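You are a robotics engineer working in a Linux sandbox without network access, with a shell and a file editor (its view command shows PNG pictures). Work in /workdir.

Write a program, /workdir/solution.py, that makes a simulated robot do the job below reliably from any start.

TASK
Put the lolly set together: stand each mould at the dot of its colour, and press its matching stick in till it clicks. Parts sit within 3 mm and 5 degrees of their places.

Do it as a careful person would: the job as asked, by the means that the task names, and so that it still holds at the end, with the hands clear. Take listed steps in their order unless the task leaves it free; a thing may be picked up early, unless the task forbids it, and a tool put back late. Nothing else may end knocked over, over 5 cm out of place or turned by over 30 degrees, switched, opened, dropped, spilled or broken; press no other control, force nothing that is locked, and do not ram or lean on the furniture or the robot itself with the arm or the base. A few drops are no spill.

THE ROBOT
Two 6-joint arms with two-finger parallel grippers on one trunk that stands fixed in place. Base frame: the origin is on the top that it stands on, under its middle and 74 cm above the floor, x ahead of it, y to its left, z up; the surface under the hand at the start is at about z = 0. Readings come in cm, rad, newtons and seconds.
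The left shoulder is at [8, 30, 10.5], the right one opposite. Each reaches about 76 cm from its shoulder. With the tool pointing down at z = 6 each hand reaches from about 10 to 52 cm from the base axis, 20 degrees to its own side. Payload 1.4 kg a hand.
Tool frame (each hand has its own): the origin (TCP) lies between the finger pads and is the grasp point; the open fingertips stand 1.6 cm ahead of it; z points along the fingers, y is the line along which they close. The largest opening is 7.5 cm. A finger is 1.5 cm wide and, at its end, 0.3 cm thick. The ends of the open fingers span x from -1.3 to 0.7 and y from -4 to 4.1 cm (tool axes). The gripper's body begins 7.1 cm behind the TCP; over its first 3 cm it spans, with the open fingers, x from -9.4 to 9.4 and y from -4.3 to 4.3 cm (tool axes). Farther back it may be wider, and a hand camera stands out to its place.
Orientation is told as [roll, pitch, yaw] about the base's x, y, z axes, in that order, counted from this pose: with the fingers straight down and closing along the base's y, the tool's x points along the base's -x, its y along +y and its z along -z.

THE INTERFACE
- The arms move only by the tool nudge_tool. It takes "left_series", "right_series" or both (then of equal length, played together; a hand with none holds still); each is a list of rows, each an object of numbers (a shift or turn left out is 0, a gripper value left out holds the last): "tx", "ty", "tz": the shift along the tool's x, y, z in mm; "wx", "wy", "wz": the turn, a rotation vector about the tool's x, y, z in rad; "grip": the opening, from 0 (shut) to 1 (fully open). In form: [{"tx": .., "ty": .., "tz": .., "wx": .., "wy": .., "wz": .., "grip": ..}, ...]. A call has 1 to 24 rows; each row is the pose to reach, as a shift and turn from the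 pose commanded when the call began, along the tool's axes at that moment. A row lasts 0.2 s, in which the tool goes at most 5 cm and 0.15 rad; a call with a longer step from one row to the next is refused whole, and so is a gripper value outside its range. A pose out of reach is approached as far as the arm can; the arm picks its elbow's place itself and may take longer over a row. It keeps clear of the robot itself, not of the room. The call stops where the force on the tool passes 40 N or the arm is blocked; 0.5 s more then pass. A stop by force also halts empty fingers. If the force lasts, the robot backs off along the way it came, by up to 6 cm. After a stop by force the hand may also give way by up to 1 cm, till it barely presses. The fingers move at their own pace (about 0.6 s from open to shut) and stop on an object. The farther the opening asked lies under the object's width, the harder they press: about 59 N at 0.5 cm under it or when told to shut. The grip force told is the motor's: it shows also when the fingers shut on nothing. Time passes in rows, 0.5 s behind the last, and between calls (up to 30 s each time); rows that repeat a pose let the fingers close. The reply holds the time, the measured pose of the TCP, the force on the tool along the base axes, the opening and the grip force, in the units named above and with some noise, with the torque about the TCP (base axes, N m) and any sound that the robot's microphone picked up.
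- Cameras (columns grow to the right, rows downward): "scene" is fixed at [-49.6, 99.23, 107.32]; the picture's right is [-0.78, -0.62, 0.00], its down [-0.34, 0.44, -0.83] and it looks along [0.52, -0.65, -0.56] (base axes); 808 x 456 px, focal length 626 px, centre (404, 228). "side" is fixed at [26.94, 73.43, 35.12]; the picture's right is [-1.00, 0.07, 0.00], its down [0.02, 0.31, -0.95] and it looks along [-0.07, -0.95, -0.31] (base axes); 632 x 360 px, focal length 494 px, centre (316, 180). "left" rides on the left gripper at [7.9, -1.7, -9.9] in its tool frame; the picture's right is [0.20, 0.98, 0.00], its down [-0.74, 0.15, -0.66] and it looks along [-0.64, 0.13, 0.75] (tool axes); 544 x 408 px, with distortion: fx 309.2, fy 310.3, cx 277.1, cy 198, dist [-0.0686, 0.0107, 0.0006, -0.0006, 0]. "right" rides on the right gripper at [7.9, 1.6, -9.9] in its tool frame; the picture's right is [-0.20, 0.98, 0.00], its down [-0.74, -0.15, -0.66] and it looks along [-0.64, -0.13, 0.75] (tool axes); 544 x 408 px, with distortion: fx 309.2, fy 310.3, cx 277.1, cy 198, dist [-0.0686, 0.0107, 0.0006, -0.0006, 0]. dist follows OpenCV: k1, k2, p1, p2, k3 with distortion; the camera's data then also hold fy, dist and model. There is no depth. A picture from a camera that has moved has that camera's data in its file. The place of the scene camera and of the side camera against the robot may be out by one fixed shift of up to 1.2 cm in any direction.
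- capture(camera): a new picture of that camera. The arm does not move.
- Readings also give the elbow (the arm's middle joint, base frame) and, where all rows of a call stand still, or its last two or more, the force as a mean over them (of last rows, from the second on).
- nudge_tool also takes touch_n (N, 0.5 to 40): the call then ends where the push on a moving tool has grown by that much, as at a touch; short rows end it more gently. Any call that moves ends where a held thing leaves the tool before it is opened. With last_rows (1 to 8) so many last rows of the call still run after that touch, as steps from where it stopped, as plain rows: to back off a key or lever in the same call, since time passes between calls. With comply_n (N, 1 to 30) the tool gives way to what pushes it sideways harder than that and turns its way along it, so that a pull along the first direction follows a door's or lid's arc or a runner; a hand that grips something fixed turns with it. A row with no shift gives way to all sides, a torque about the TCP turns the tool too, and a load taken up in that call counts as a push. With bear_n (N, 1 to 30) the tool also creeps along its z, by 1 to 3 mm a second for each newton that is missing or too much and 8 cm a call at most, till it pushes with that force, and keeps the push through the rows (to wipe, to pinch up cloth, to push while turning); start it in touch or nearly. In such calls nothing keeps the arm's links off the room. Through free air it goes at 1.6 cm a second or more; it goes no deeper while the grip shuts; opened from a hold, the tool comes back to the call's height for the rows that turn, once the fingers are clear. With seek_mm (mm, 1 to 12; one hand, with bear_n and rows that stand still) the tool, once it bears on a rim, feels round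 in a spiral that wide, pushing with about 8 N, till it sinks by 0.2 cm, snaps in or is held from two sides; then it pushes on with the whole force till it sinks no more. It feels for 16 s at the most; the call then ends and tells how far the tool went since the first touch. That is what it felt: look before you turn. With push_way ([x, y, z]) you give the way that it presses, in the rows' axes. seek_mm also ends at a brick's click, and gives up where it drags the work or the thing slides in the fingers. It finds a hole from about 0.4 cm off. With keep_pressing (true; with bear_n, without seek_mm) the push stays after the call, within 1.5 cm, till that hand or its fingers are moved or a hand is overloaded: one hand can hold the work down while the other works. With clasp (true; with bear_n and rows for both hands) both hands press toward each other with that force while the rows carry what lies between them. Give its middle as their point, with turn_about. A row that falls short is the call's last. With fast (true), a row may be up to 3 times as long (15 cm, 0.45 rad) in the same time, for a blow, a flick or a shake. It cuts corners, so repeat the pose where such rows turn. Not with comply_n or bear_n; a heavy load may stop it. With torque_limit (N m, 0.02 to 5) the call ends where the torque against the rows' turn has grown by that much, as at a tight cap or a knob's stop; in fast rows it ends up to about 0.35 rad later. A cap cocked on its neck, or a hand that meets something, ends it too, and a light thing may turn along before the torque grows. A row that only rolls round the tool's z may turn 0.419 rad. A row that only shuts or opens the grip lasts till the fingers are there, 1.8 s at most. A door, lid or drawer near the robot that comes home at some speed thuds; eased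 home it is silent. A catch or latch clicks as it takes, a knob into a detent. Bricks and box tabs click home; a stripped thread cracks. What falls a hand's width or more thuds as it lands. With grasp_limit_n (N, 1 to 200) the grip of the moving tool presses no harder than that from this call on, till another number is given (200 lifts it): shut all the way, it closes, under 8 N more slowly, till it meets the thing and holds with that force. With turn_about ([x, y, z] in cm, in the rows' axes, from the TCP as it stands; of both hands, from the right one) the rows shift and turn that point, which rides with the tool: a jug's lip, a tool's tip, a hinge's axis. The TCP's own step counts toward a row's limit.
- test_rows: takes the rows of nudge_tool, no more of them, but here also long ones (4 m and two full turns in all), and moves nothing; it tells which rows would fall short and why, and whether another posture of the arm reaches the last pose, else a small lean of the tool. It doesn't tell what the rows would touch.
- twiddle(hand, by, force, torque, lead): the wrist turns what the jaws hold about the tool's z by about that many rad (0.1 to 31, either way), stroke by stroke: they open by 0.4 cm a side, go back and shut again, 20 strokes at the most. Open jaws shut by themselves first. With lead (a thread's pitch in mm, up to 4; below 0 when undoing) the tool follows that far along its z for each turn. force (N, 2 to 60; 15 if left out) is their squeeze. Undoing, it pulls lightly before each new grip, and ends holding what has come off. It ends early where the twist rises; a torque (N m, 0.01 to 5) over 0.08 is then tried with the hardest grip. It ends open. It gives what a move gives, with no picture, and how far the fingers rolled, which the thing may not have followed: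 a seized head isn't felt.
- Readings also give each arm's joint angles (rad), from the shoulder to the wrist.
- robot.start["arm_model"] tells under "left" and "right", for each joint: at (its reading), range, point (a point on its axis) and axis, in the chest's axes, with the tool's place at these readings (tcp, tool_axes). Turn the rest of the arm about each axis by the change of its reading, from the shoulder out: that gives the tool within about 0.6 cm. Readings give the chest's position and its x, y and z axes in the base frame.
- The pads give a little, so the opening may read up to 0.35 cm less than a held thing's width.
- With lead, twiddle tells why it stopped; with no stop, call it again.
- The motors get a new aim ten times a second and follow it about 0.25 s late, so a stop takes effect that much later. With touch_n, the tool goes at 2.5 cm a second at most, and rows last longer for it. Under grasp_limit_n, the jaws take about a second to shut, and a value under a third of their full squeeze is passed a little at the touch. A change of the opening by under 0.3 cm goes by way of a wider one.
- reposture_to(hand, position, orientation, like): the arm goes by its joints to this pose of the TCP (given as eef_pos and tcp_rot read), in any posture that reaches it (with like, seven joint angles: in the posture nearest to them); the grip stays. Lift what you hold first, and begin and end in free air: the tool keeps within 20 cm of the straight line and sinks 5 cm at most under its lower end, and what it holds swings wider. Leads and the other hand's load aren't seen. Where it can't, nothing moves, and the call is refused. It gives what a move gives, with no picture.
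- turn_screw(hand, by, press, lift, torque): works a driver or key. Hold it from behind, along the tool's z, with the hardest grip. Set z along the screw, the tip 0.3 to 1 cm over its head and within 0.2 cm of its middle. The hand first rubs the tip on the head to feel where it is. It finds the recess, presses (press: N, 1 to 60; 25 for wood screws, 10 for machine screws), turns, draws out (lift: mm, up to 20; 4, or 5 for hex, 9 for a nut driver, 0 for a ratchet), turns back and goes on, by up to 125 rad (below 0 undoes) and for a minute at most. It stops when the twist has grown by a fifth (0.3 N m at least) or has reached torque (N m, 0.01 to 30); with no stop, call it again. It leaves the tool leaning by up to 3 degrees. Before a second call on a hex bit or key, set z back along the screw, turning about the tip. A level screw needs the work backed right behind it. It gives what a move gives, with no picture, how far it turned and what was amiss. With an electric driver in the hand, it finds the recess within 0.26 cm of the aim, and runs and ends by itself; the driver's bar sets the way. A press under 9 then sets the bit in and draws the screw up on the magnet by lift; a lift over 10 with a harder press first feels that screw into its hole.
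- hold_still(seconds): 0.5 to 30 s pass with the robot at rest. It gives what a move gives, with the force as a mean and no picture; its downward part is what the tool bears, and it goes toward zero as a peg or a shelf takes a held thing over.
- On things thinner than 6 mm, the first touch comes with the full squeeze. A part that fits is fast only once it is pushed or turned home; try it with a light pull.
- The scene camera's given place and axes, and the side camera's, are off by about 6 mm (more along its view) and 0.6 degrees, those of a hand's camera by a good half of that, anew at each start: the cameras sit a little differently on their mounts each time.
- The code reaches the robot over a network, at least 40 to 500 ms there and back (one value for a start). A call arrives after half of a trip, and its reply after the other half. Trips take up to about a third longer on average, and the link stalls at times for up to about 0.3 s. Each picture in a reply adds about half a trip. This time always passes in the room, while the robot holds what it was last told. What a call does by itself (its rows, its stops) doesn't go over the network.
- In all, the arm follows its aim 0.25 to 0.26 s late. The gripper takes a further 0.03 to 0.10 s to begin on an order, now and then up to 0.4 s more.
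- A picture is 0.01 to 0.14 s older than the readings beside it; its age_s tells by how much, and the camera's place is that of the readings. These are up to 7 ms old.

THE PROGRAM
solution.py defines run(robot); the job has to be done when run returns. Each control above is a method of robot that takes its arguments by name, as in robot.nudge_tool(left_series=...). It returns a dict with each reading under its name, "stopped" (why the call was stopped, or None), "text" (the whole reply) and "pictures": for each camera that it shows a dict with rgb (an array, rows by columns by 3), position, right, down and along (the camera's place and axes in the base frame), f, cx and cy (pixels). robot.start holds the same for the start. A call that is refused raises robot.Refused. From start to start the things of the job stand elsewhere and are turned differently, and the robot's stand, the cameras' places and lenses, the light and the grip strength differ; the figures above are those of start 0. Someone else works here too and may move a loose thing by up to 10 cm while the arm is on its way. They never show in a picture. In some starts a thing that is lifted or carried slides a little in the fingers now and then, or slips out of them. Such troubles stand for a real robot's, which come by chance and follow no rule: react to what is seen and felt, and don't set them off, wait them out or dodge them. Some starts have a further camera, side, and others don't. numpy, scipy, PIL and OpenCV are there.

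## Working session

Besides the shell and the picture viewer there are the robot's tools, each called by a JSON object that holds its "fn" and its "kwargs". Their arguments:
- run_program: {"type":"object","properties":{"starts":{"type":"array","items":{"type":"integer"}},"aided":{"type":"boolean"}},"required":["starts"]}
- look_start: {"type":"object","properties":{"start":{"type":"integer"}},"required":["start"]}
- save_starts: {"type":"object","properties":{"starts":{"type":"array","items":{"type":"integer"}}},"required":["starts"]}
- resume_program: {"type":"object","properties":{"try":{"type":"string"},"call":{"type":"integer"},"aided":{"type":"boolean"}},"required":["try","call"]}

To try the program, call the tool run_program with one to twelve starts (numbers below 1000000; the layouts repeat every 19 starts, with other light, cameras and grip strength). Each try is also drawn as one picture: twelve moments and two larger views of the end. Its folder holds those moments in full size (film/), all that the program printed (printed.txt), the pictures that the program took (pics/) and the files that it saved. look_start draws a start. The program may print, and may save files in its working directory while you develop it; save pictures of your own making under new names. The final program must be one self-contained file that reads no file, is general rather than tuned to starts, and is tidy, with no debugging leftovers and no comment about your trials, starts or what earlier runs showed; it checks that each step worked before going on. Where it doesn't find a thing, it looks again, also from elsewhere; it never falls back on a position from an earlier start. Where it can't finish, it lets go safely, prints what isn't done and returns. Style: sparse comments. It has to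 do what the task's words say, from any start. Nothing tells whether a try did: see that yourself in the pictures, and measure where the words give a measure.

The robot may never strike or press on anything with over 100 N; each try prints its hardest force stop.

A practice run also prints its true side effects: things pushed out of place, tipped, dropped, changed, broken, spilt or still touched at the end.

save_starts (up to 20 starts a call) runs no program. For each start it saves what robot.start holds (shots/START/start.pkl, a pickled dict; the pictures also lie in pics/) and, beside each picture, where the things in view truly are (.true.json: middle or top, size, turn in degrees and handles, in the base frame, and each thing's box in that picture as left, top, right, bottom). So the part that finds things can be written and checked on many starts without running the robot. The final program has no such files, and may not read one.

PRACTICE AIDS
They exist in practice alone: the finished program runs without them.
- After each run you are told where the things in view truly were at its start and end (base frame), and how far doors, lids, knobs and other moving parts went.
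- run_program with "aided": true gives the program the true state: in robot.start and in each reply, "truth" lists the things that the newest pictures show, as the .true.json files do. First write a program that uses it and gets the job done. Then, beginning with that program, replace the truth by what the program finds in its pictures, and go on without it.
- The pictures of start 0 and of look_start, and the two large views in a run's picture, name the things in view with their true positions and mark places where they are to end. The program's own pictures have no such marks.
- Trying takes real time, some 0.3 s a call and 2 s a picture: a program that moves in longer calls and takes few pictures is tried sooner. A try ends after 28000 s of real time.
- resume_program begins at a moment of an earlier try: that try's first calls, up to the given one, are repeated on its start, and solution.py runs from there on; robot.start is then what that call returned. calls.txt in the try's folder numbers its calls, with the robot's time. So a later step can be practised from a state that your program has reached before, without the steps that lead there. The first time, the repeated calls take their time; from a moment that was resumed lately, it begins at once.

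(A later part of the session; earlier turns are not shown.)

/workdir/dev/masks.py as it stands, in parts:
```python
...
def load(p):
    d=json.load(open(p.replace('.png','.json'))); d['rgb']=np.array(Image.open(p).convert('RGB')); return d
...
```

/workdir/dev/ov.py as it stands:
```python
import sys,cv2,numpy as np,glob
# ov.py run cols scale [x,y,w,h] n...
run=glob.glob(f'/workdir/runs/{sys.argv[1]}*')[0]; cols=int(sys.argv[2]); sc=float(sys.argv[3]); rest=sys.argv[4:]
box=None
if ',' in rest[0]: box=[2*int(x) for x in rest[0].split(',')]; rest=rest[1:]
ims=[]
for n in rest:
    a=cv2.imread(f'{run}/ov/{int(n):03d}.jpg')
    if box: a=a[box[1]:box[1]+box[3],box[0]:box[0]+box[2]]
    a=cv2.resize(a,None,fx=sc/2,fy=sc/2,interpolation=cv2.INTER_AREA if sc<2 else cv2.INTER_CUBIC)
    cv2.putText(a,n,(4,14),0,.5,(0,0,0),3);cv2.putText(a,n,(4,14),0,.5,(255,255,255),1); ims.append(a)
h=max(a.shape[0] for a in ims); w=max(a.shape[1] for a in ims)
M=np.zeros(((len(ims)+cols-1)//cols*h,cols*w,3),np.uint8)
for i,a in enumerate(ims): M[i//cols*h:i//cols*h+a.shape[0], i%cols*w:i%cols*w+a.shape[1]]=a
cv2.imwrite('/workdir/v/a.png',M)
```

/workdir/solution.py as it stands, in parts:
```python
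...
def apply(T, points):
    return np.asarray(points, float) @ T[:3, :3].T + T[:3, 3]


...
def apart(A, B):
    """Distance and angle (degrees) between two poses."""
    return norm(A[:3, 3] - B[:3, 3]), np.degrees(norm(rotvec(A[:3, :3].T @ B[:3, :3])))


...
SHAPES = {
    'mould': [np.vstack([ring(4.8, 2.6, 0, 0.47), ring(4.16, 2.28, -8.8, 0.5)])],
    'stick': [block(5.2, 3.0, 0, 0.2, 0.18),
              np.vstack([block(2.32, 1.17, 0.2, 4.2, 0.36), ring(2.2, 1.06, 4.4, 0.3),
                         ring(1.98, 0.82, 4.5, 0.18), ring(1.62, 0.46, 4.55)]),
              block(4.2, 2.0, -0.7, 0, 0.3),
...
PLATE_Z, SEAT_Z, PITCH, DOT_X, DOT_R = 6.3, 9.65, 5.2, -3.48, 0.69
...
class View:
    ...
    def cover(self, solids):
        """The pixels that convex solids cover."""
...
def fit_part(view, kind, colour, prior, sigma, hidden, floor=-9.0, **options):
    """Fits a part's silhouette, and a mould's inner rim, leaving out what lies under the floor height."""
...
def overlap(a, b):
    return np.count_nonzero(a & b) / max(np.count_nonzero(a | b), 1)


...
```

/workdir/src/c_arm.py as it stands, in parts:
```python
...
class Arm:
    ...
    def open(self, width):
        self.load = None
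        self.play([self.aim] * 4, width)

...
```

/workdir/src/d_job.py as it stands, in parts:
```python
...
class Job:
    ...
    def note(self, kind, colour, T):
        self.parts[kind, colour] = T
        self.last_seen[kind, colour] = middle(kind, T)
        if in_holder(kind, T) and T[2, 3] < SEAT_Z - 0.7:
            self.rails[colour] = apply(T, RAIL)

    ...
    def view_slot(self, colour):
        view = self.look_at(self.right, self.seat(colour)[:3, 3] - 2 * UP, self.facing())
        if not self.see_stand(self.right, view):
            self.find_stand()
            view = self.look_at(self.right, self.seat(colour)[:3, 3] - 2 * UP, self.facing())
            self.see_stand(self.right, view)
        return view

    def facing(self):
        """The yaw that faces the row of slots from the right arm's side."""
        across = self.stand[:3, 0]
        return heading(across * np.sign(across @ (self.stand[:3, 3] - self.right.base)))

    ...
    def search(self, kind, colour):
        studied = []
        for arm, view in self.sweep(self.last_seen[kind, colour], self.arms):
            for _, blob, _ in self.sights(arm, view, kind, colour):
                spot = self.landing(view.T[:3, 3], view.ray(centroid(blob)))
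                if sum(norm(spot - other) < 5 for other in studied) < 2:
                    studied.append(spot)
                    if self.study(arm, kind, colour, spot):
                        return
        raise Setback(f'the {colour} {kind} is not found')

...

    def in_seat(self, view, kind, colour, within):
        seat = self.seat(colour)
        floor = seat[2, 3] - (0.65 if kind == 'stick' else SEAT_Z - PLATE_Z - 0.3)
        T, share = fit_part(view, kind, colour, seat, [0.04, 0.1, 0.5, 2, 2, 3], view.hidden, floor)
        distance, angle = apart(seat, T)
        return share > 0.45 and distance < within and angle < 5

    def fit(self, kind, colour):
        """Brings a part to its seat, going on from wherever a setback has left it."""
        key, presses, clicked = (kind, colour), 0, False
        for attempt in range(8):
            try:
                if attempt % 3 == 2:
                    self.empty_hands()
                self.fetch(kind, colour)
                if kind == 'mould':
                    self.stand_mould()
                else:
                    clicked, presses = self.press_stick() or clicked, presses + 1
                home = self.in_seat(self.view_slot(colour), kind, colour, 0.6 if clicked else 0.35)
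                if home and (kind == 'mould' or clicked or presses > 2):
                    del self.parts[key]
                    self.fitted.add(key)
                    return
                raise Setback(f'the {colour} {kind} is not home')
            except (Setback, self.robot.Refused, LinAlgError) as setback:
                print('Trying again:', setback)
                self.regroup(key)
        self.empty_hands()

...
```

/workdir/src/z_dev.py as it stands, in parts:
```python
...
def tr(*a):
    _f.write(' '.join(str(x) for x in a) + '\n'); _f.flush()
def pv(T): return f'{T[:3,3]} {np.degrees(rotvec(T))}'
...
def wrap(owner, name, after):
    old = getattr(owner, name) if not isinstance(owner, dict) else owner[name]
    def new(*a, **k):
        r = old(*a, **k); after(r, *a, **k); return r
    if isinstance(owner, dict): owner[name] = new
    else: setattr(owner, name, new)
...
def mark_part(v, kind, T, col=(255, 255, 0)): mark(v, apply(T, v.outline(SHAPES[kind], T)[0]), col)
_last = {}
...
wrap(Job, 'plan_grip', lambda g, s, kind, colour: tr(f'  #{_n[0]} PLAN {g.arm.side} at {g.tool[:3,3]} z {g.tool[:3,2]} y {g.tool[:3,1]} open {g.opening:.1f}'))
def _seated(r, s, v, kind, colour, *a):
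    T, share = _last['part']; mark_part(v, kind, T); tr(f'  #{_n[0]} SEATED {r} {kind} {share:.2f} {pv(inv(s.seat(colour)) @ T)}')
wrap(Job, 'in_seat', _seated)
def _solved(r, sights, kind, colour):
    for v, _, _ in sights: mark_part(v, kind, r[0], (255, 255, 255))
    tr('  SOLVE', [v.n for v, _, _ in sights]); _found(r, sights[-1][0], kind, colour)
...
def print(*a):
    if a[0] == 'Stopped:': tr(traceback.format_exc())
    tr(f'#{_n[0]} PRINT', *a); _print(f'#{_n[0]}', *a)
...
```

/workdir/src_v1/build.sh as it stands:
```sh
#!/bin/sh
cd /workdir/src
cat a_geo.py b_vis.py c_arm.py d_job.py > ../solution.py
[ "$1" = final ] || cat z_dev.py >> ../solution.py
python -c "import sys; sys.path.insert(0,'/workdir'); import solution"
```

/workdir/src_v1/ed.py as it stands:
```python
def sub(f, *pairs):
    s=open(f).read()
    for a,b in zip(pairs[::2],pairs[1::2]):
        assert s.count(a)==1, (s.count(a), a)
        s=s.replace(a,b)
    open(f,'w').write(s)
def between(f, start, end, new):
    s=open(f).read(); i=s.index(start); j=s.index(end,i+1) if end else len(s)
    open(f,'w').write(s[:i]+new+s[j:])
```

```bash
cd /workdir; ls -d runs/*start51* ; awk -v a=320 -v b=480 '{n=$1; sub("#","",n); n+=0} n>=a && n<=b || /SOLVE/' runs/016_start48/trace.txt | grep -e '==' -e SOLVE -e 'red stick' -e PRINT | cut -c1-170 | head -40; echo ...; awk -v a=740 -v b=916 '{n=$1; sub("#","",n); n+=0} n>=a && n<=b' runs/016_start48/trace.txt | grep -e '==' -e 'red stick' -e PRINT -e snap -e SEATED| cut -c1-170 | head -40
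```

```text
  SOLVE [200, 202, 204]
#323 PRINT Trying again: a part has slipped out of the right hand
#323 t=426.3 == regroup []
#324 t=428.1 == search ['stick', 'red']
#326 t=430.6 == study ['right', 'stick', 'red']
  SOLVE [328, 330, 332]
  #332 find red stick 0.26 mid [ 34.12 -11.7   12.12] zaxis [0.12 0.09 0.99] xhead -170.0 ([34.2, -12.0, 9.6], -71.0)
#334 t=455.3 == study ['right', 'stick', 'red']
  SOLVE [336, 338, 340]
  #340 find red stick 0.45 mid [ 36.41 -11.8    8.88] zaxis [0.05 0.07 1.  ] xhead -162.9 ([34.2, -12.0, 9.6], -71.0)
#346 t=483.7 == park ['right']
#349 t=492.0 == park ['left']
#385 t=557.1 == park ['right']
#388 t=566.1 == park ['left']
#424 t=633.6 == park ['right']
#427 t=643.9 == study ['left', 'stick', 'red']
#427 t=643.9 == park ['right']
#429 t=650.0 == park ['right']
#431 t=655.8 == park ['right']
  SOLVE [429, 431, 433]
  #433 find red stick 0.54 mid [ 33.96 -12.9   11.45] zaxis [0.05 0.02 1.  ] xhead 21.2 ([34.2, -12.0, 9.6], -71.0)
#433 t=660.3 == park ['left']
#445 t=697.8 == study ['left', 'stick', 'red']
#445 t=697.8 == park ['right']
#448 t=707.4 == park ['right']
#450 t=713.2 == park ['right']
  SOLVE [448, 450, 452]
  #452 find red stick 0.41 mid [ 33.99 -12.28  12.09] zaxis [ 0.15 -0.08  0.99] xhead -170.6 ([34.2, -12.0, 9.6], -71.0)
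#452 t=717.3 == park ['right']
#472 PRINT Trying again: the red stick is not found
#472 t=756.4 == regroup []
#472 t=756.4 == search ['stick', 'red']
#475 t=764.5 == study ['right', 'stick', 'red']
  SOLVE [477, 479, 481]
  SOLVE [487, 489]
  SOLVE [539, 541, 543]
  SOLVE [620, 622, 624]
  SOLVE [628, 630, 632]
  SOLVE [638, 640, 642]
  SOLVE [688, 690, 692]
...
#745 t=1335.8 == park ['right']
#748 t=1345.8 == study ['left', 'stick', 'red']
#748 t=1345.8 == park ['right']
#750 t=1351.6 == park ['right']
#752 t=1356.8 == park ['right']
  #754 find red stick 0.41 mid [ 33.98 -12.82  12.49] zaxis [0.03 0.04 1.  ] xhead -150.8 ([34.2, -12.0, 9.6], -71.0)
#754 t=1360.6 == park ['left']
#766 t=1395.3 == study ['left', 'stick', 'red']
#766 t=1395.3 == park ['right']
#769 t=1404.8 == park ['right']
#771 t=1410.1 == park ['right']
  #773 find red stick 0.58 mid [ 34.39 -13.65  10.43] zaxis [0.02 0.03 1.  ] xhead -158.7 ([34.2, -12.0, 9.6], -71.0)
#773 t=1413.9 == grasp ['stick', 'red']
#773 t=1413.9 == park ['left']
  #777 find red stick 0.86 mid [ 34.33 -11.99  10.57] zaxis [0.04 0.04 1.  ] xhead -162.7 ([34.2, -12.0, 9.6], -71.0)
  #780 find red stick 0.88 mid [ 34.34 -12.    10.64] zaxis [0.04 0.05 1.  ] xhead -162.7 ([34.2, -12.0, 9.6], -71.0)
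  #784 find red stick 0.82 mid [ 34.38 -12.    10.82] zaxis [0.04 0.05 1.  ] xhead -162.6 ([34.2, -12.0, 9.6], -71.0)
#785 t=1439.7 == press_stick []
  #792 TEXT None ['heard: snap']
#794 t=1446.9 == let_go ['right']
  #798 SEATED True stick 0.76 [ 0.03  0.09 -0.11] [-0.58  0.36  0.12]
#798 t=1451.9 == fit ['stick', 'yellow']
#798 t=1451.9 == grasp ['stick', 'yellow']
#813 t=1470.5 == press_stick []
  #832 TEXT None ['heard: snap']
#834 t=1491.8 == let_go ['right']
  #838 SEATED True stick 0.77 [ 0.03 -0.05  0.25] [-0.47 -0.45 -0.31]
#838 t=1496.7 == fit ['stick', 'green']
#838 t=1496.7 == grasp ['stick', 'green']
#854 t=1516.9 == press_stick []
  #871 TEXT None ['heard: snap']
#873 t=1536.4 == let_go ['right']
  #877 SEATED True stick 0.68 [0.02 0.04 0.13] [-0.1  -0.09 -0.15]
#877 t=1541.4 == fit ['stick', 'blue']
#877 t=1541.4 == grasp ['stick', 'blue']
#890 t=1557.3 == press_stick []
  #909 TEXT None ['heard: snap']
#911 t=1577.5 == let_go ['right']
  #915 SEATED True stick 0.81 [ 0.02 -0.06  0.05] [-0.69 -0.62 -0.77]
#915 t=1582.5 == park ['left']ls: cannot access 'runs/*start51*': No such file or directory
```

```bash
cd /workdir; awk -v a=396 -v b=505 '{n=$1; sub("#","",n); n+=0} n>=a && n<=b' runs/016_start52/trace.txt | grep -e '==' -e MEASURE -e PRINT -e snap -e SEATED -e INJ| cut -c1-150 | head -60
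```

```text
  #396 MEASURE [ 0.01 -0.06  2.65] [ 0.35 -0.92 -0.08] tip [ 0.11 -0.03 -3.1 ]
  #398 MEASURE [ 0.1  -0.07  2.13] [ 0.28 -1.12 -0.21] tip [ 0.21 -0.04 -3.61]
  #400 MEASURE [ 0.31 -0.05  0.46] [ 0.22 -0.47 -0.16] tip [ 0.35 -0.03 -5.29]
#400 INJECT ('stick', 'yellow') right [38.13, -16.75, 11.77]
#401 PRINT Trying again: the right arm was stopped: injected
#401 t=546.1 == regroup []
#401 t=546.1 == let_go ['right']
#404 t=551.0 == grasp ['stick', 'yellow']
#419 t=565.5 == press_stick []
  #421 MEASURE [0.15 0.08 0.25] [ 0.08 -0.2   0.41] tip [ 0.17  0.09 -5.5 ]
  #423 MEASURE [0.21 0.07 0.05] [ 0.12 -0.31  0.24] tip [ 0.24  0.09 -5.7 ]
  #425 MEASURE [0.14 0.06 0.02] [ 0.24 -0.94  0.19] tip [ 0.24  0.08 -5.72]
  #427 MEASURE [ 0.11  0.05 -0.  ] [ 0.34 -1.39  0.09] tip [ 0.25  0.08 -5.75]
  #429 MEASURE [ 0.1   0.03 -0.02] [ 0.54 -1.89 -0.09] tip [ 0.29  0.09 -5.77]
  #431 MEASURE [ 0.16  0.04 -0.03] [ 0.56 -1.95 -0.03] tip [ 0.36  0.09 -5.78]
#432 t=576.0 == let_go ['right']
  #436 SEATED True stick 0.82 [0.02 0.07 0.19] [ 0.09 -0.68  0.21]
#436 PRINT Trying again: the yellow stick is not home
#436 t=580.8 == regroup []
#437 t=582.9 == grasp ['stick', 'yellow']
#452 t=598.0 == press_stick []
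  #454 MEASURE [ 0.06 -0.16  0.29] [-0.33 -1.19 -0.24] tip [ 0.18 -0.19 -5.46]
  #456 MEASURE [ 0.15 -0.06  0.08] [-0.29 -0.32 -0.42] tip [ 0.18 -0.09 -5.67]
  #458 MEASURE [ 0.14 -0.06  0.04] [-0.17 -0.66 -0.22] tip [ 0.2  -0.08 -5.71]
  #460 MEASURE [ 0.08 -0.07 -0.  ] [ 0.09 -1.43  0.07] tip [ 0.22 -0.06 -5.75]
  #462 MEASURE [ 0.09 -0.05 -0.01] [ 0.19 -1.8   0.2 ] tip [ 0.27 -0.03 -5.76]
  #464 MEASURE [ 0.19 -0.02 -0.02] [ 0.22 -1.68  0.31] tip [ 0.36  0.01 -5.77]
#465 t=608.5 == let_go ['right']
  #469 SEATED True stick 0.76 [0.03 0.06 0.23] [-0.05 -0.74  0.43]
#469 PRINT Trying again: the yellow stick is not home
#469 t=613.5 == regroup []
#470 t=615.6 == grasp ['stick', 'yellow']
#485 t=630.5 == press_stick []
  #487 MEASURE [ 0.1  -0.15  0.47] [-0.31 -0.91 -0.2 ] tip [ 0.19 -0.18 -5.27]
  #489 MEASURE [ 0.2  -0.07  0.14] [-0.24 -0.37 -0.23] tip [ 0.24 -0.1  -5.61]
  #491 MEASURE [ 0.13 -0.08  0.11] [-0.13 -1.1  -0.09] tip [ 0.24 -0.09 -5.64]
  #493 MEASURE [ 0.12 -0.07  0.08] [-0.02 -1.38 -0.1 ] tip [ 0.26 -0.07 -5.67]
  #495 MEASURE [ 0.1  -0.05  0.07] [ 0.2  -2.17  0.03] tip [ 0.32 -0.03 -5.68]
  #497 MEASURE [ 0.24 -0.    0.06] [ 0.16 -1.67  0.24] tip [ 0.41  0.01 -5.69]
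#498 t=641.1 == let_go ['right']
  #502 SEATED True stick 0.76 [0.03 0.06 0.3 ] [ 0.02 -0.49  0.25]
#502 t=646.0 == fit ['stick', 'green']
#502 t=646.0 == grasp ['stick', 'green']
```

```bash
cd /workdir; python dev/ov.py 016_start48 3 0.8 326 328 330 332 336 340
```

```text
(no output)
```

View /workdir/v/a.png

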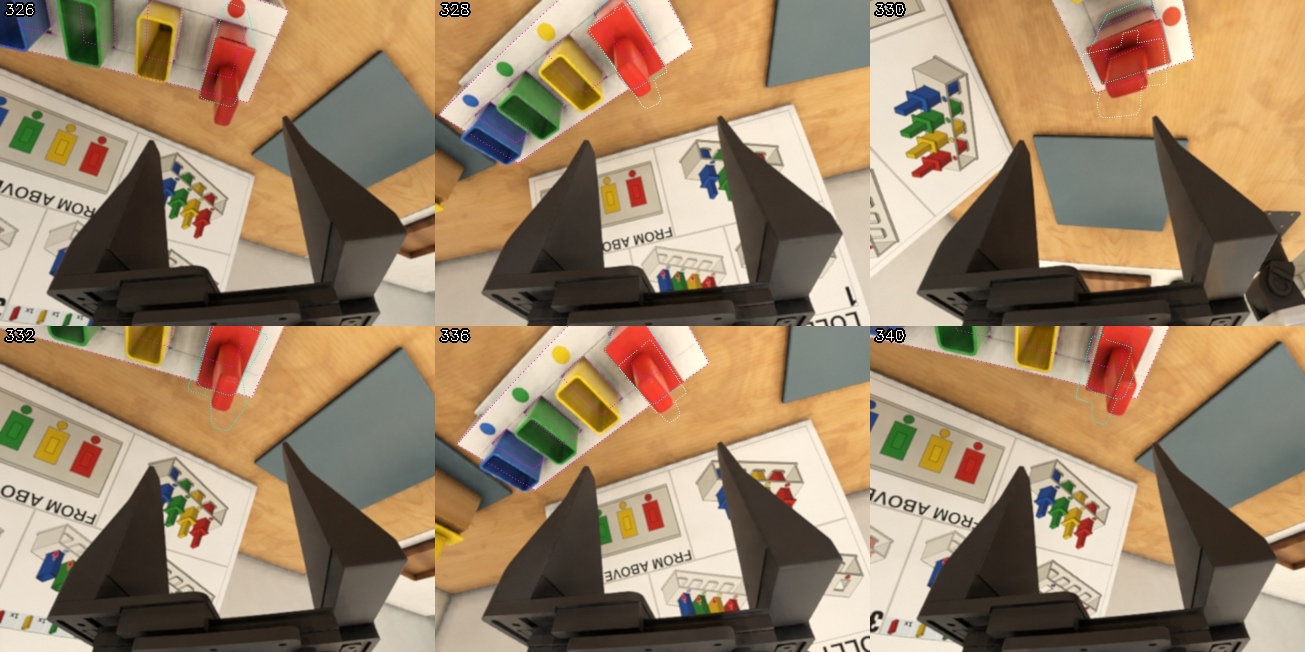

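```bash
cd /workdir/src; python - <<'E'
from ed import *
between('d_job.py', '    def in_seat(self', '    def fit(self', '''    def in_seat(self, kind, colour, within):
        T = self.see_seated(kind, colour)
        return T is not None and apart(self.seat(colour), T)[0] < within and apart(self.seat(colour), T)[1] < 5

''')
sub('d_job.py',
'''self.in_seat(self.view_slot(colour), kind, colour, 0.6 if clicked else 0.35)''', '''self.in_seat(kind, colour, 0.6 if clicked else 0.35)''',
'''    def facing(self):
''', '''    def see_seated(self, kind, colour):
        """The pose of a part that shows at or just over its seat, else None."""
        view, seat = self.view_slot(colour), self.seat(colour)
        floor = seat[2, 3] - (0.65 if kind == 'stick' else SEAT_Z - PLATE_Z - 0.3)
        T, share = fit_part(view, kind, colour, seat, [0.04, 0.1, 0.5, 2, 2, 3], view.hidden, floor)
        top = view.cover([apply(T, SHAPES['stick'][1])]) & ~view.hidden
        return T if share > 0.45 and (kind == 'mould' or overlap(top & view.masks[colour], top) > 0.8) else None

    def facing(self):
''',
'''        studied = []
''', '''        if norm((self.last_seen[kind, colour] - self.seat(colour)[:3, 3])[:2]) < 5:
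            T = self.see_seated(kind, colour)
            if T is not None:
                return self.note(kind, colour, T)
        studied = []
''')
between('z_dev.py', 'def _seated', 'def _solved', '''def _seated(r, s, kind, colour, *a):
    T, share = _last['part']; v = _last['view']; mark_part(v, kind, T)
    def cov(T):
        top = v.cover([apply(T, SHAPES['stick'][1])]) & ~v.hidden; return overlap(top & v.masks[colour], top)
    seat = s.seat(colour); T2, share2 = fit_part(v, 'stick', colour, seat, [0.04, 0.1, 0.5, 2, 2, 3], v.hidden, seat[2, 3] - 0.65)
    tr(f'  #{_n[0]} SEATED {r is not None} {kind} {share:.2f} {pv(inv(s.seat(colour)) @ T)} as stick {share2:.2f} {cov(T2):.2f}')
wrap(Job, 'see_seated', _seated)
''')
E
./build.sh; python -m pyflakes ../solution.py 2>&1 | head; cat ../dev/stats.py | head -40
```

```text
python3.13: No module named pyflakes
import sys,glob,re,numpy as np
for r in sorted(glob.glob(f'/workdir/runs/{sys.argv[1]}*')):
    try: L=open(r+'/trace.txt').read().split('\n')
    except OSError: continue
    cur='';load=[];stand=[];seat=[];F=[];find=[];hand=[];started=False
    for l in L:
        m=re.search(r"== fit \['(\w+)', '(\w+)'",l)
        if m: cur=m[2][0]+m[1][0]; started=True
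        n=l.split()[0] if l.split() else ''
        if m:=re.search(r' load ([\d.]+)',l): load.append((float(m[1]),cur+n))
        if m:=re.search(r' handfit ([\d.]+)',l): hand.append((float(m[1]),cur+n))
        if m:=re.search(r' stand (?:NOT SEEN )?\[([^\]]*)\]',l): stand.append((max(map(float,m[1].split(','))) if m[1] else 0,cur+n))
        if m:=re.search(r'SEATED \w+ \w+ ([\d.]+) \[([^\]]*)\]',l): seat.append((float(m[1]),round(float(np.linalg.norm(list(map(float,m[2].split())))),2),cur+n))
        if m:=re.search(r' F \[([^\]]*)\]',l): F.append((round(float(np.linalg.norm(list(map(float,m[1].split()))))),cur+n))
        if (m:=re.search(r' find (\w)\w+ (\w)\w+ ([\d.]+)',l)) and m[1]+m[2]==cur: find.append((float(m[3]),cur+n))
    f=lambda x:' '.join(str(v) for t in x for v in t)
    print(r.split('_')[-1],'| load',f(sorted(load)[:1]),'| stand',f(sorted(stand)[:2]),'| find',f(sorted(find)[:2]),'| hand',f(sorted(hand)[:1]),'| seat',f(sorted(seat)[:1]),'/',f(sorted(seat,key=lambda s:-s[1])[:1]),'| F',f(sorted(F)[-1:]))
```

{"fn": "run_program", "kwargs": {"starts": [48,57,58,59,60,61,62,63], "aided": true}}

```text
start 48: the program ran to its end; ended at 3527 s after 2171 calls; force stops 0; side effects: none; picture: runs/017_start48/film.png
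truly, at the start (base frame, cm): lolly stand middle [36.9, -19.4, 3.2], turned -70.0 degrees; red lolly mould middle [42.0, 8.9, 2.0], turned -91.0 degrees; yellow lolly mould middle [32.3, 21.6, 2.0], turned -91.0 degrees; green lolly mould middle [32.0, 9.2, 2.0], turned -91.0 degrees; blue lolly mould middle [42.3, 21.3, 2.0], turned -91.0 degrees; red lolly stick middle [33.7, -45.7, 7.0], turned -81.0 degrees; yellow lolly stick middle [45.9, -43.7, 7.0], turned -81.0 degrees; green lolly stick middle [27.1, -46.6, 7.0], turned -79.0 degrees; blue lolly stick middle [39.8, -44.7, 7.0], turned -81.0 degrees; mould board middle [37.1, 15.3, 0.4], turned -91.0 degrees; stick board middle [36.7, -45.1, 3.4], turned -81.0 degrees; wooden tray middle [40.0, 62.2, 1.3], turned -90.0 degrees; folded green t-shirt middle [11.6, 60.8, 3.0], turned -89.0 degrees; folded green t-shirt middle [12.1, 61.3, 1.0], turned -91.0 degrees
truly, at the end (base frame, cm): lolly stand middle [36.9, -19.4, 3.2], turned -70.0 degrees; red lolly mould middle [34.3, -12.1, 5.3], turned -70.0 degrees; yellow lolly mould middle [36.1, -17.0, 5.3], turned -71.0 degrees; green lolly mould middle [37.8, -21.9, 5.3], turned -71.0 degrees; blue lolly mould middle [39.6, -26.8, 5.3], turned -70.0 degrees; red lolly stick middle [34.3, -12.0, 9.2], turned -71.0 degrees; yellow lolly stick middle [15.5, -26.5, 2.8], turned -58.0 degrees; green lolly stick middle [37.8, -21.8, 9.2], turned -71.0 degrees; blue lolly stick middle [39.7, -26.8, 9.1], turned -70.0 degrees; stick board middle [36.7, -45.1, 3.4], turned -81.0 degrees; mould board middle [37.1, 15.3, 0.4], turned -91.0 degrees; folded green t-shirt middle [11.6, 60.8, 3.0], turned -89.0 degrees; folded green t-shirt middle [12.1, 61.3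, 1.0], turned -91.0 degrees; wooden tray middle [40.0, 62.2, 1.3], turned -90.0 degrees
#200 INJECT ('mould', 'blue') left [42. 23.  7.]
#201 Trying again: a part has slipped out of the left hand
#318 INJECT ('stick', 'yellow') right [ 30. -21.  23.]
#319 Trying again: a part has slipped out of the right hand
#441 Trying again: the yellow stick is not found
#556 Trying again: the yellow stick is not found
#677 Trying again: the yellow stick is not found
#804 Trying again: the yellow stick is not found
#919 Trying again: the yellow stick is not found
#1034 Trying again: the yellow stick is not found
#1161 Trying again: the yellow stick is not found
#1349 Trying again: the yellow stick is not found
#1465 Trying again: the yellow stick is not found
#1580 Trying again: the yellow stick is not found
#1695 Trying again: the yellow stick is not found
#1822 Trying again: the yellow stick is not found
#1937 Trying again: the yellow stick is not found
#2052 Trying again: the yellow stick is not found
#2167 Trying again: the yellow stick is not found
#2169 Not in place: yellow stick
#2169 calls 2169 cpu 247

start 57: the program ran to its end; ended at 809 s after 510 calls; force stops 0; side effects: none; picture: runs/017_start57/film.png
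truly, at the start (base frame, cm): lolly stand middle [35.3, -17.8, 3.2], turned -95.0 degrees; red lolly mould middle [41.0, 9.2, 2.0], turned -84.0 degrees; yellow lolly mould middle [29.7, 20.4, 2.0], turned -84.0 degrees; green lolly mould middle [31.1, 8.1, 2.0], turned -84.0 degrees; blue lolly mould middle [39.6, 21.5, 2.0], turned -84.0 degrees; red lolly stick middle [33.6, -43.4, 7.0], turned -69.0 degrees; yellow lolly stick middle [45.2, -39.0, 7.0], turned -69.0 degrees; green lolly stick middle [27.8, -45.6, 7.0], turned -69.0 degrees; blue lolly stick middle [39.4, -41.2, 7.0], turned -69.0 degrees; mould board middle [35.4, 14.8, 0.4], turned -84.0 degrees; stick board middle [36.5, -42.3, 3.4], turned -69.0 degrees; wooden tray middle [40.0, 62.2, 1.3], turned -90.0 degrees
truly, at the end (base frame, cm): lolly stand middle [35.3, -17.8, 3.2], turned -95.0 degrees; red lolly mould middle [36.0, -10.0, 5.3], turned 85.0 degrees; yellow lolly mould middle [35.5, -15.3, 5.3], turned -95.0 degrees; green lolly mould middle [35.1, -20.4, 5.3], turned -95.0 degrees; blue lolly mould middle [34.5, -25.6, 5.3], turned -95.0 degrees; red lolly stick middle [36.0, -10.0, 9.2], turned -95.0 degrees; yellow lolly stick middle [35.5, -15.3, 9.2], turned -96.0 degrees; green lolly stick middle [35.0, -20.4, 9.2], turned -95.0 degrees; blue lolly stick middle [34.5, -25.6, 9.2], turned -95.0 degrees; stick board middle [36.5, -42.3, 3.4], turned -69.0 degrees; mould board middle [35.4, 14.8, 0.4], turned -84.0 degrees; wooden tray middle [40.0, 62.2, 1.3], turned -90.0 degrees
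#27 INJECT ('mould', 'red') left [24.  5. 14.]
#28 Trying again: a part has slipped out of the left hand
#55 INJECT ('mould', 'red') left [12.  3.  3.]
#56 Trying again: the left arm was stopped: injected
#342 INJECT ('stick', 'red') right [ 36. -11.  13.]
#343 Trying again: the right arm was stopped: injected
#507 The lolly set is together.
#507 calls 507 cpu 47

start 58: the program ran to its end; ended at 900 s after 565 calls; force stops 0; side effects: none; picture: runs/017_start58/film.png
truly, at the start (base frame, cm): lolly stand middle [33.9, -14.7, 3.2], turned -97.0 degrees; red lolly mould middle [42.0, 9.3, 2.0], turned -90.0 degrees; yellow lolly mould middle [32.0, 21.7, 2.0], turned -90.0 degrees; green lolly mould middle [32.0, 9.3, 2.0], turned -90.0 degrees; blue lolly mould middle [42.0, 21.7, 2.0], turned -90.0 degrees; red lolly stick middle [34.2, -44.0, 7.0], turned -92.0 degrees; yellow lolly stick middle [46.6, -44.5, 7.0], turned -92.0 degrees; green lolly stick middle [28.0, -43.7, 7.0], turned -92.0 degrees; blue lolly stick middle [40.4, -44.2, 7.0], turned -92.0 degrees; mould board middle [37.0, 15.5, 0.4], turned -90.0 degrees; stick board middle [37.3, -44.1, 3.4], turned -92.0 degrees; wooden tray middle [40.0, 62.2, 1.3], turned -90.0 degrees; folded green t-shirt middle [11.6, 60.8, 3.0], turned -89.0 degrees; folded green t-shirt middle [12.1, 61.3, 1.0], turned -91.0 degrees
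truly, at the end (base frame, cm): lolly stand middle [33.9, -14.7, 3.2], turned -97.0 degrees; red lolly mould middle [34.8, -6.9, 5.3], turned -97.0 degrees; yellow lolly mould middle [34.2, -12.0, 5.3], turned -97.0 degrees; green lolly mould middle [33.6, -17.2, 5.3], turned -97.0 degrees; blue lolly mould middle [33.0, -22.4, 5.3], turned -97.0 degrees; red lolly stick middle [34.9, -6.9, 9.2], turned -97.0 degrees; yellow lolly stick middle [34.3, -12.0, 9.2], turned -98.0 degrees; green lolly stick middle [33.6, -17.2, 9.2], turned -97.0 degrees; blue lolly stick middle [33.0, -22.4, 9.1], turned -97.0 degrees; stick board middle [37.3, -44.1, 3.4], turned -92.0 degrees; mould board middle [37.0, 15.5, 0.4], turned -90.0 degrees; folded green t-shirt middle [11.6, 60.8, 3.0], turned -89.0 degrees; folded green t-shirt middle [12.1, 61.3, 1.0], turned -91.0 degrees; wooden tray middle [40.0, 62.2, 1.3], turned -90.0 degrees
#140 INJECT ('mould', 'green') left [32. 12.  8.]
#141 Trying again: a part has slipped out of the left hand
#393 INJECT ('stick', 'blue') right [ 25. -23.  23.]
#394 Trying again: a part has slipped out of the right hand
#563 The lolly set is together.
#563 calls 563 cpu 63

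start 59: the program ran to its end; ended at 829 s after 503 calls; force stops 0; side effects: none; picture: runs/017_start59/film.png
truly, at the start (base frame, cm): lolly stand middle [39.0, -16.9, 3.2], turned -85.0 degrees; red lolly mould middle [38.8, 9.6, 2.0], turned -83.0 degrees; yellow lolly mould middle [27.3, 20.8, 2.0], turned -83.0 degrees; green lolly mould middle [28.8, 8.4, 2.0], turned -83.0 degrees; blue lolly mould middle [37.3, 22.0, 2.0], turned -83.0 degrees; red lolly stick middle [34.5, -45.0, 7.0], turned -97.0 degrees; yellow lolly stick middle [46.8, -46.5, 7.0], turned -97.0 degrees; green lolly stick middle [28.4, -44.2, 7.0], turned -97.0 degrees; blue lolly stick middle [40.7, -45.7, 7.0], turned -97.0 degrees; mould board middle [33.1, 15.2, 0.4], turned -83.0 degrees; stick board middle [37.6, -45.3, 3.4], turned -97.0 degrees; wooden tray middle [40.0, 62.2, 1.3], turned -90.0 degrees
truly, at the end (base frame, cm): lolly stand middle [39.0, -16.9, 3.2], turned -85.0 degrees; red lolly mould middle [38.3, -9.0, 5.3], turned -85.0 degrees; yellow lolly mould middle [38.8, -14.2, 5.3], turned -85.0 degrees; green lolly mould middle [39.2, -19.4, 5.3], turned -85.0 degrees; blue lolly mould middle [39.7, -24.6, 5.3], turned -85.0 degrees; red lolly stick middle [38.4, -9.0, 9.2], turned -86.0 degrees; yellow lolly stick middle [38.8, -14.2, 9.2], turned -86.0 degrees; green lolly stick middle [39.3, -19.4, 9.2], turned -85.0 degrees; blue lolly stick middle [39.7, -24.6, 9.2], turned -85.0 degrees; stick board middle [37.6, -45.3, 3.4], turned -97.0 degrees; mould board middle [33.1, 15.2, 0.4], turned -83.0 degrees; wooden tray middle [40.0, 62.2, 1.3], turned -90.0 degrees; lolly set leaflet middle [59.4, -12.7, 13.3], turned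 -95.0 degrees
#120 INJECT ('mould', 'yellow') right [ 39. -14.  17.]
#121 Trying again: a part has slipped out of the right hand
#270 INJECT ('mould', 'blue') right [ 40. -24.  13.]
#271 Trying again: a part has slipped out of the right hand
#324 INJECT ('stick', 'red') right [ 37. -35.  20.]
#325 Trying again: a part has slipped out of the right hand
#500 The lolly set is together.
#500 calls 500 cpu 51

start 60: the program ran to its end; ended at 684 s after 535 calls; force stops 0; side effects: none; picture: runs/017_start60/film.png
truly, at the start (base frame, cm): lolly stand middle [37.3, -14.8, 3.2], turned -110.0 degrees; red lolly mould middle [41.1, 9.6, 2.0], turned -84.0 degrees; yellow lolly mould middle [29.9, 20.9, 2.0], turned -84.0 degrees; green lolly mould middle [31.1, 8.6, 2.0], turned -84.0 degrees; blue lolly mould middle [39.8, 21.9, 2.0], turned -84.0 degrees; red lolly stick middle [33.2, -47.0, 7.0], turned -90.0 degrees; yellow lolly stick middle [45.6, -47.1, 7.0], turned -90.0 degrees; green lolly stick middle [27.0, -47.0, 7.0], turned -90.0 degrees; blue lolly stick middle [39.4, -47.0, 7.0], turned -90.0 degrees; mould board middle [35.5, 15.2, 0.4], turned -84.0 degrees; stick board middle [36.3, -47.0, 3.4], turned -90.0 degrees; wooden tray middle [40.0, 62.2, 1.3], turned -90.0 degrees; folded green t-shirt middle [11.6, 60.8, 3.0], turned -89.0 degrees; folded green t-shirt middle [12.1, 61.3, 1.0], turned -91.0 degrees
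truly, at the end (base frame, cm): lolly stand middle [37.3, -14.8, 3.2], turned -110.0 degrees; red lolly mould middle [40.0, -7.4, 5.3], turned -110.0 degrees; yellow lolly mould middle [38.2, -12.3, 5.3], turned -110.0 degrees; green lolly mould middle [36.4, -17.2, 5.3], turned -110.0 degrees; blue lolly mould middle [34.7, -22.1, 5.3], turned -110.0 degrees; red lolly stick middle [40.0, -7.4, 9.2], turned -109.0 degrees; yellow lolly stick middle [38.3, -12.3, 9.2], turned -110.0 degrees; green lolly stick middle [36.5, -17.2, 9.2], turned -109.0 degrees; blue lolly stick middle [34.7, -22.1, 9.2], turned -110.0 degrees; stick board middle [36.3, -47.1, 3.4], turned -90.0 degrees; mould board middle [35.5, 15.2, 0.4], turned -84.0 degrees; folded green t-shirt middle [11.6, 60.8, 3.0], turned -89.0 degrees; folded green t-shirt middle [12.1, 61.3, 1.0], turned -91.0 degrees; wooden tray middle [40.0, 62.2, 1.3], turned -90.0 degrees; lolly set leaflet middle [61.9, -17.2, 13.3], turned -87.0 degrees
#202 INJECT ('mould', 'blue') left [35. 14. 11.]
#203 Trying again: a part has slipped out of the left hand
#232 INJECT ('mould', 'blue') left [34. 12.  9.]
#233 Trying again: a part has slipped out of the left hand
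#350 INJECT ('stick', 'yellow') right [ 46. -44.  20.]
#351 Trying again: a part has slipped out of the right hand
#532 The lolly set is together.
#532 calls 532 cpu 53

start 61: the program ran to its end; ended at 896 s after 609 calls; force stops 0; side effects: none; picture: runs/017_start61/film.png
truly, at the start (base frame, cm): lolly stand middle [34.3, -13.0, 3.2], turned -72.0 degrees; red lolly mould middle [37.2, 8.4, 2.0], turned -96.0 degrees; yellow lolly mould middle [28.6, 21.8, 2.0], turned -96.0 degrees; green lolly mould middle [27.2, 9.5, 2.0], turned -96.0 degrees; blue lolly mould middle [38.5, 20.8, 2.0], turned -96.0 degrees; red lolly stick middle [33.7, -47.4, 7.0], turned -81.0 degrees; yellow lolly stick middle [46.0, -45.6, 7.0], turned -81.0 degrees; green lolly stick middle [27.6, -48.4, 7.0], turned -81.0 degrees; blue lolly stick middle [39.9, -46.5, 7.0], turned -81.0 degrees; mould board middle [32.9, 15.1, 0.4], turned -96.0 degrees; stick board middle [36.8, -47.0, 3.4], turned -81.0 degrees; wooden tray middle [40.0, 62.2, 1.3], turned -90.0 degrees; folded green t-shirt middle [11.6, 60.8, 3.0], turned -89.0 degrees; folded green t-shirt middle [12.1, 61.3, 1.0], turned -91.0 degrees
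truly, at the end (base frame, cm): lolly stand middle [34.3, -13.0, 3.2], turned -72.0 degrees; red lolly mould middle [31.9, -5.6, 5.3], turned -72.0 degrees; yellow lolly mould middle [33.6, -10.5, 5.3], turned -72.0 degrees; green lolly mould middle [35.2, -15.4, 5.3], turned -72.0 degrees; blue lolly mould middle [36.8, -20.4, 5.3], turned -72.0 degrees; red lolly stick middle [32.0, -5.5, 9.2], turned 108.0 degrees; yellow lolly stick middle [33.6, -10.5, 9.2], turned -72.0 degrees; green lolly stick middle [35.2, -15.4, 9.2], turned -72.0 degrees; blue lolly stick middle [36.8, -20.4, 9.2], turned -72.0 degrees; stick board middle [36.8, -47.0, 3.4], turned -81.0 degrees; mould board middle [32.9, 15.1, 0.4], turned -96.0 degrees; folded green t-shirt middle [11.6, 60.8, 3.0], turned -89.0 degrees; folded green t-shirt middle [12.1, 61.3, 1.0], turned -91.0 degrees; wooden tray middle [40.0, 62.2, 1.3], turned -90.0 degrees; lolly set leaflet middle [59.2, -13.7, 13.3], turned -86.0 degrees
#25 INJECT ('mould', 'red') left [37. 10.  6.]
#26 Trying again: a part has slipped out of the left hand
#84 INJECT ('mould', 'red') right [32. -6. 10.]
#85 Trying again: the right arm was stopped: injected
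#366 INJECT ('stick', 'red') right [32. -6. 16.]
#367 Trying again: a part has slipped out of the right hand
#606 The lolly set is together.
#606 calls 606 cpu 71

start 62: the program ran to its end; ended at 593 s after 455 calls; force stops 0; side effects: none; picture: runs/017_start62/film.png
truly, at the start (base frame, cm): lolly stand middle [37.7, -18.8, 3.2], turned -79.0 degrees; red lolly mould middle [40.0, 9.0, 2.0], turned -93.0 degrees; yellow lolly mould middle [30.6, 21.9, 2.0], turned -93.0 degrees; green lolly mould middle [30.0, 9.5, 2.0], turned -93.0 degrees; blue lolly mould middle [40.6, 21.4, 2.0], turned -93.0 degrees; red lolly stick middle [34.8, -48.1, 7.0], turned -85.0 degrees; yellow lolly stick middle [47.2, -47.0, 7.0], turned -85.0 degrees; green lolly stick middle [28.6, -48.7, 7.0], turned -85.0 degrees; blue lolly stick middle [41.0, -47.5, 7.0], turned -85.0 degrees; mould board middle [35.3, 15.5, 0.4], turned -93.0 degrees; stick board middle [37.9, -47.8, 3.4], turned -85.0 degrees; wooden tray middle [40.0, 62.2, 1.3], turned -90.0 degrees; folded green t-shirt middle [11.6, 60.8, 3.0], turned -89.0 degrees
truly, at the end (base frame, cm): lolly stand middle [37.7, -18.8, 3.2], turned -79.0 degrees; red lolly mould middle [36.2, -11.1, 5.3], turned -79.0 degrees; yellow lolly mould middle [37.3, -16.3, 5.3], turned -79.0 degrees; green lolly mould middle [38.1, -21.3, 5.3], turned -79.0 degrees; blue lolly mould middle [39.1, -26.4, 5.3], turned -79.0 degrees; red lolly stick middle [36.2, -11.1, 9.2], turned -79.0 degrees; yellow lolly stick middle [37.3, -16.2, 9.2], turned -80.0 degrees; green lolly stick middle [38.1, -21.3, 9.2], turned -79.0 degrees; blue lolly stick middle [39.1, -26.4, 9.2], turned -80.0 degrees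; stick board middle [37.9, -47.8, 3.4], turned -85.0 degrees; mould board middle [35.3, 15.5, 0.4], turned -93.0 degrees; folded green t-shirt middle [11.6, 60.8, 3.0], turned -89.0 degrees; wooden tray middle [40.0, 62.2, 1.3], turned -90.0 degrees; lolly set leaflet middle [60.7, -13.0, 13.3], turned -85.0 degrees
#65 INJECT ('mould', 'red') right [ 36. -11.  10.]
#66 Trying again: the right arm was stopped: injected
#242 INJECT ('mould', 'blue') right [ 40. -26.   9.]
#243 Trying again: the right arm was stopped: injected
#453 The lolly set is together.
#453 calls 453 cpu 38

start 63: the program ran to its end; ended at 5947 s after 2578 calls; force stops 0; side effects: none; picture: runs/017_start63/film.png
truly, at the start (base frame, cm): lolly stand middle [32.3, -12.1, 3.2], turned -85.0 degrees; red lolly mould middle [38.8, 9.5, 2.0], turned -85.0 degrees; yellow lolly mould middle [27.8, 21.1, 2.0], turned -85.0 degrees; green lolly mould middle [28.9, 8.7, 2.0], turned -85.0 degrees; blue lolly mould middle [37.8, 21.9, 2.0], turned -85.0 degrees; red lolly stick middle [34.5, -48.0, 7.0], turned -101.0 degrees; yellow lolly stick middle [46.6, -50.3, 7.0], turned -101.0 degrees; green lolly stick middle [28.4, -46.8, 7.0], turned -101.0 degrees; blue lolly stick middle [40.5, -49.1, 7.0], turned -101.0 degrees; mould board middle [33.3, 15.3, 0.4], turned -85.0 degrees; stick board middle [37.5, -48.5, 3.4], turned -101.0 degrees; wooden tray middle [40.0, 62.2, 1.3], turned -90.0 degrees; folded green t-shirt middle [11.6, 60.8, 3.0], turned -89.0 degrees; lolly set leaflet middle [61.1, -8.5, 13.3], turned -88.0 degrees
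truly, at the end (base frame, cm): lolly stand middle [32.3, -12.1, 3.2], turned -85.0 degrees; red lolly mould middle [31.6, -4.2, 5.3], turned -85.0 degrees; yellow lolly mould middle [32.1, -9.4, 5.3], turned -85.0 degrees; green lolly mould middle [32.6, -14.6, 5.3], turned -85.0 degrees; blue lolly mould middle [33.0, -19.8, 5.3], turned -85.0 degrees; red lolly stick middle [4.0, -14.3, 1.7], turned 22.0 degrees; yellow lolly stick middle [32.0, -9.4, 9.2], turned -85.0 degrees; green lolly stick middle [32.6, -14.6, 9.2], turned -85.0 degrees; blue lolly stick middle [33.1, -19.8, 9.2], turned -85.0 degrees; mould board middle [33.3, 15.3, 0.4], turned -85.0 degrees; stick board middle [37.5, -48.5, 3.4], turned -101.0 degrees; folded green t-shirt middle [11.6, 60.8, 3.0], turned -89.0 degrees; folded green t-shirt middle [12.1, 61.3, 1.0], turned -91.0 degrees; wooden tray middle [40.0, 62.2, 1.3], turned -90.0 degrees
#257 INJECT ('stick', 'red') right [26. -7. 23.]
#258 Trying again: a part has slipped out of the right hand
#410 Trying again: the red stick is not found
#566 Trying again: the red stick is not found
#706 Trying again: the red stick is not found
#848 Trying again: the red stick is not found
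#992 Trying again: the red stick is not found
#1150 Trying again: the red stick is not found
#1303 Trying again: the red stick is not found
#1605 Trying again: the red stick is not found
#1744 Trying again: the red stick is not found
#1890 Trying again: the red stick is not found
#2029 Trying again: the red stick is not found
#2165 Trying again: the red stick is not found
#2299 Trying again: the red stick is not found
#2438 Trying again: the red stick is not found
#2575 Trying again: the red stick is not found
#2577 Not in place: red stick
#2577 calls 2577 cpu 306
```

```bash
cd /workdir; ls runs/017_start63/film | tail -5; grep -h SEATED runs/017*/trace.txt | awk '{print $4, $(NF-1), $NF}' | sort -k1,1 -k3,3n | awk '{a[$1]=a[$1]" "$2"/"$3} END{for(k in a) print k, a[k]}'; python dev/stats.py 017; python dev/stats.py 016; python - <<'E'
import pickle
m,s=pickle.load(open('/workdir/runs/017_start63/moves.pkl','rb'))
print(s['arm_model']['right']['range'])
E
```

```text
07_2875s.png
08_3537s.png
09_4132s.png
10_5083s.png
11_5947s.png
mould  0.22/0.40 0.00/0.45 0.17/0.51 0.37/0.51 0.40/0.52 0.22/0.53 0.29/0.55 0.24/0.58 0.28/0.58 0.29/0.58 0.00/0.61 0.32/0.61 0.38/0.61 0.28/0.62 0.29/0.63 0.31/0.63 0.38/0.63 0.00/0.65 0.31/0.65 0.32/0.65 0.29/0.66 0.00/0.67 0.29/0.68 0.35/0.68 0.19/0.70 0.00/0.71 0.00/0.71 0.00/0.72 0.00/0.73 0.00/0.75 0.00/0.77 0.00/0.77 0.00/0.82 0.00/0.93
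stick  0.00/0.86 0.77/0.92 0.82/0.93 0.85/0.93 0.66/0.94 0.81/0.94 0.81/0.94 0.82/0.94 0.90/0.95 0.74/0.96 0.78/0.96 0.69/0.97 0.77/0.97 0.78/0.97 0.83/0.97 0.83/0.97 0.86/0.97 0.79/0.98 0.83/0.98 0.84/0.98 0.84/0.98 0.85/0.98 0.86/0.98 0.88/0.98 0.79/0.99 0.79/0.99 0.80/0.99 0.81/0.99 0.87/0.99 0.88/0.99 0.85/1.00
start48 | load 0.49 bm#248 | stand 0.0 bm#207 0.0 bm#211 | find 0.66 ys#313 0.75 rs#277 | hand  | seat 0.66 0.13 bs#1234 / 0.66 0.13 bs#1234 | F 9 rs#299
start57 | load 0.42 bm#282 | stand 0.3 rm#32 0.56 rm#38 | find 0.57 ys#377 0.7 rs#356 | hand  | seat 0.78 0.04 gs#458 / 0.92 0.13 gm#248 | F 13 rs#362
start58 | load 0.46 rm#49 | stand 0.0 bs#415 0.0 bs#424 | find 0.55 bs#511 0.63 bs#482 | hand  | seat 0.79 0.14 ys#335 / 0.79 0.14 ys#335 | F 13 ys#329
start59 | load 0.49 gm#179 | stand 0.71 bs#494 0.73 ys#409 | find 0.69 gm#174 0.74 ys#386 | hand  | seat 0.8 0.09 gs#455 / 0.86 0.16 ys#416 | F 11 bs#493
start60 | load 0.5 ym#108 | stand 0.0 bm#209 0.0 bm#238 | find 0.33 ys#374 0.44 ys#370 | hand  | seat 0.79 0.15 ys#443 / 0.79 0.15 ys#443 | F 10 ys#437
start61 | load 0.5 ym#198 | stand 0.31 rm#34 0.32 rm#32 | find 0.08 rm#97 0.43 rs#379 | hand  | seat 0.0 1.16 rs#371 / 0.0 1.16 rs#371 | F 10 ys#510
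start62 | load 0.41 bm#227 | stand 0.66 ys#353 0.68 ys#351 | find 0.68 rs#284 0.68 ys#330 | hand  | seat 0.83 0.09 rs#324 / 0.84 0.25 ys#360 | F 9 ys#354
start63 | load 0.39 gm#156 | stand 0.0 rs#1001 0.0 rs#1003 | find 0.02 rs#1132 0.16 rs#392 | hand  | seat 0.77 0.05 bs#1441 / 0.88 0.17 gm#179 | F 10 bs#1435
start47 | load 0.54 ym#95 | stand 0.53 rs#295 0.56 rs#283 | find 0.24 rs#285 0.3 rs#277 | hand  | seat 0.82 0.09 bs#446 / 0.87 0.12 rs#326 | F 11 ys#362
start48 | load 0.42 gm#217 | stand 0.0 rs#364 0.0 rs#372 | find 0.11 rs#489 0.14 rs#624 | hand  | seat 0.68 0.14 gs#877 / 0.77 0.26 ys#838 | F 14 rs#792
start49 | load 0.41 bm#213 | stand 0.65 gs#375 0.72 rs#271 | find 0.57 ys#302 0.65 rs#273 | hand  | seat 0.78 0.1 bs#428 / 0.83 0.14 ys#336 | F 10 ys#330
start50 | load 0.44 rm#78 | stand 0.58 bs#447 0.67 gs#425 | find 0.66 gm#179 0.72 ys#355 | hand  | seat 0.8 0.23 ys#383 / 0.8 0.23 ys#383 | F 10 rs#336
start52 | load 0.42 rm#44 | stand 0.68 bm#321 0.74 ys#436 | find 0.0 gs#504 0.0 rs#327 | hand  | seat 0.69 0.03 bs#590 / 0.76 0.31 ys#502 | F 24 ys#430
start53 | load 0.5 ym#136 | stand 0.0 ym#95 0.66 gs#449 | find 0.63 gm#247 0.64 rs#364 | hand  | seat 0.8 0.27 ys#433 / 0.8 0.27 ys#433 | F 13 ys#427
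start54 | load 0.45 bm#254 | stand 0.0 rs#295 0.0 rs#297 | find 0.63 gm#174 0.72 rs#308 | hand  | seat 0.8 0.03 bs#465 / 0.82 0.13 rs#336 | F 11 rs#330
start55 | load 0.47 ym#130 | stand 0.0 ys#317 0.0 ys#319 | find 0.64 ys#310 0.66 rs#268 | hand  | seat 0.76 0.03 gs#410 / 0.83 0.14 ys#362 | F 11 rs#292
start56 | load 0.51 gm#282 | stand 0.0 ys#423 0.0 ys#425 | find 0.48 ys#436 0.5 ys#440 | hand  | seat 0.73 0.06 rs#406 / 0.85 0.14 ys#472 | F 13 ys#466
[[-2.58309, 3.01942], [-1.53589, 2.05949], [0.0, 0.0], [0.03491, 3.05433], [-1.53589, 1.53589], [0.03491, 3.10669], [-2.05949, 2.05949]]
```

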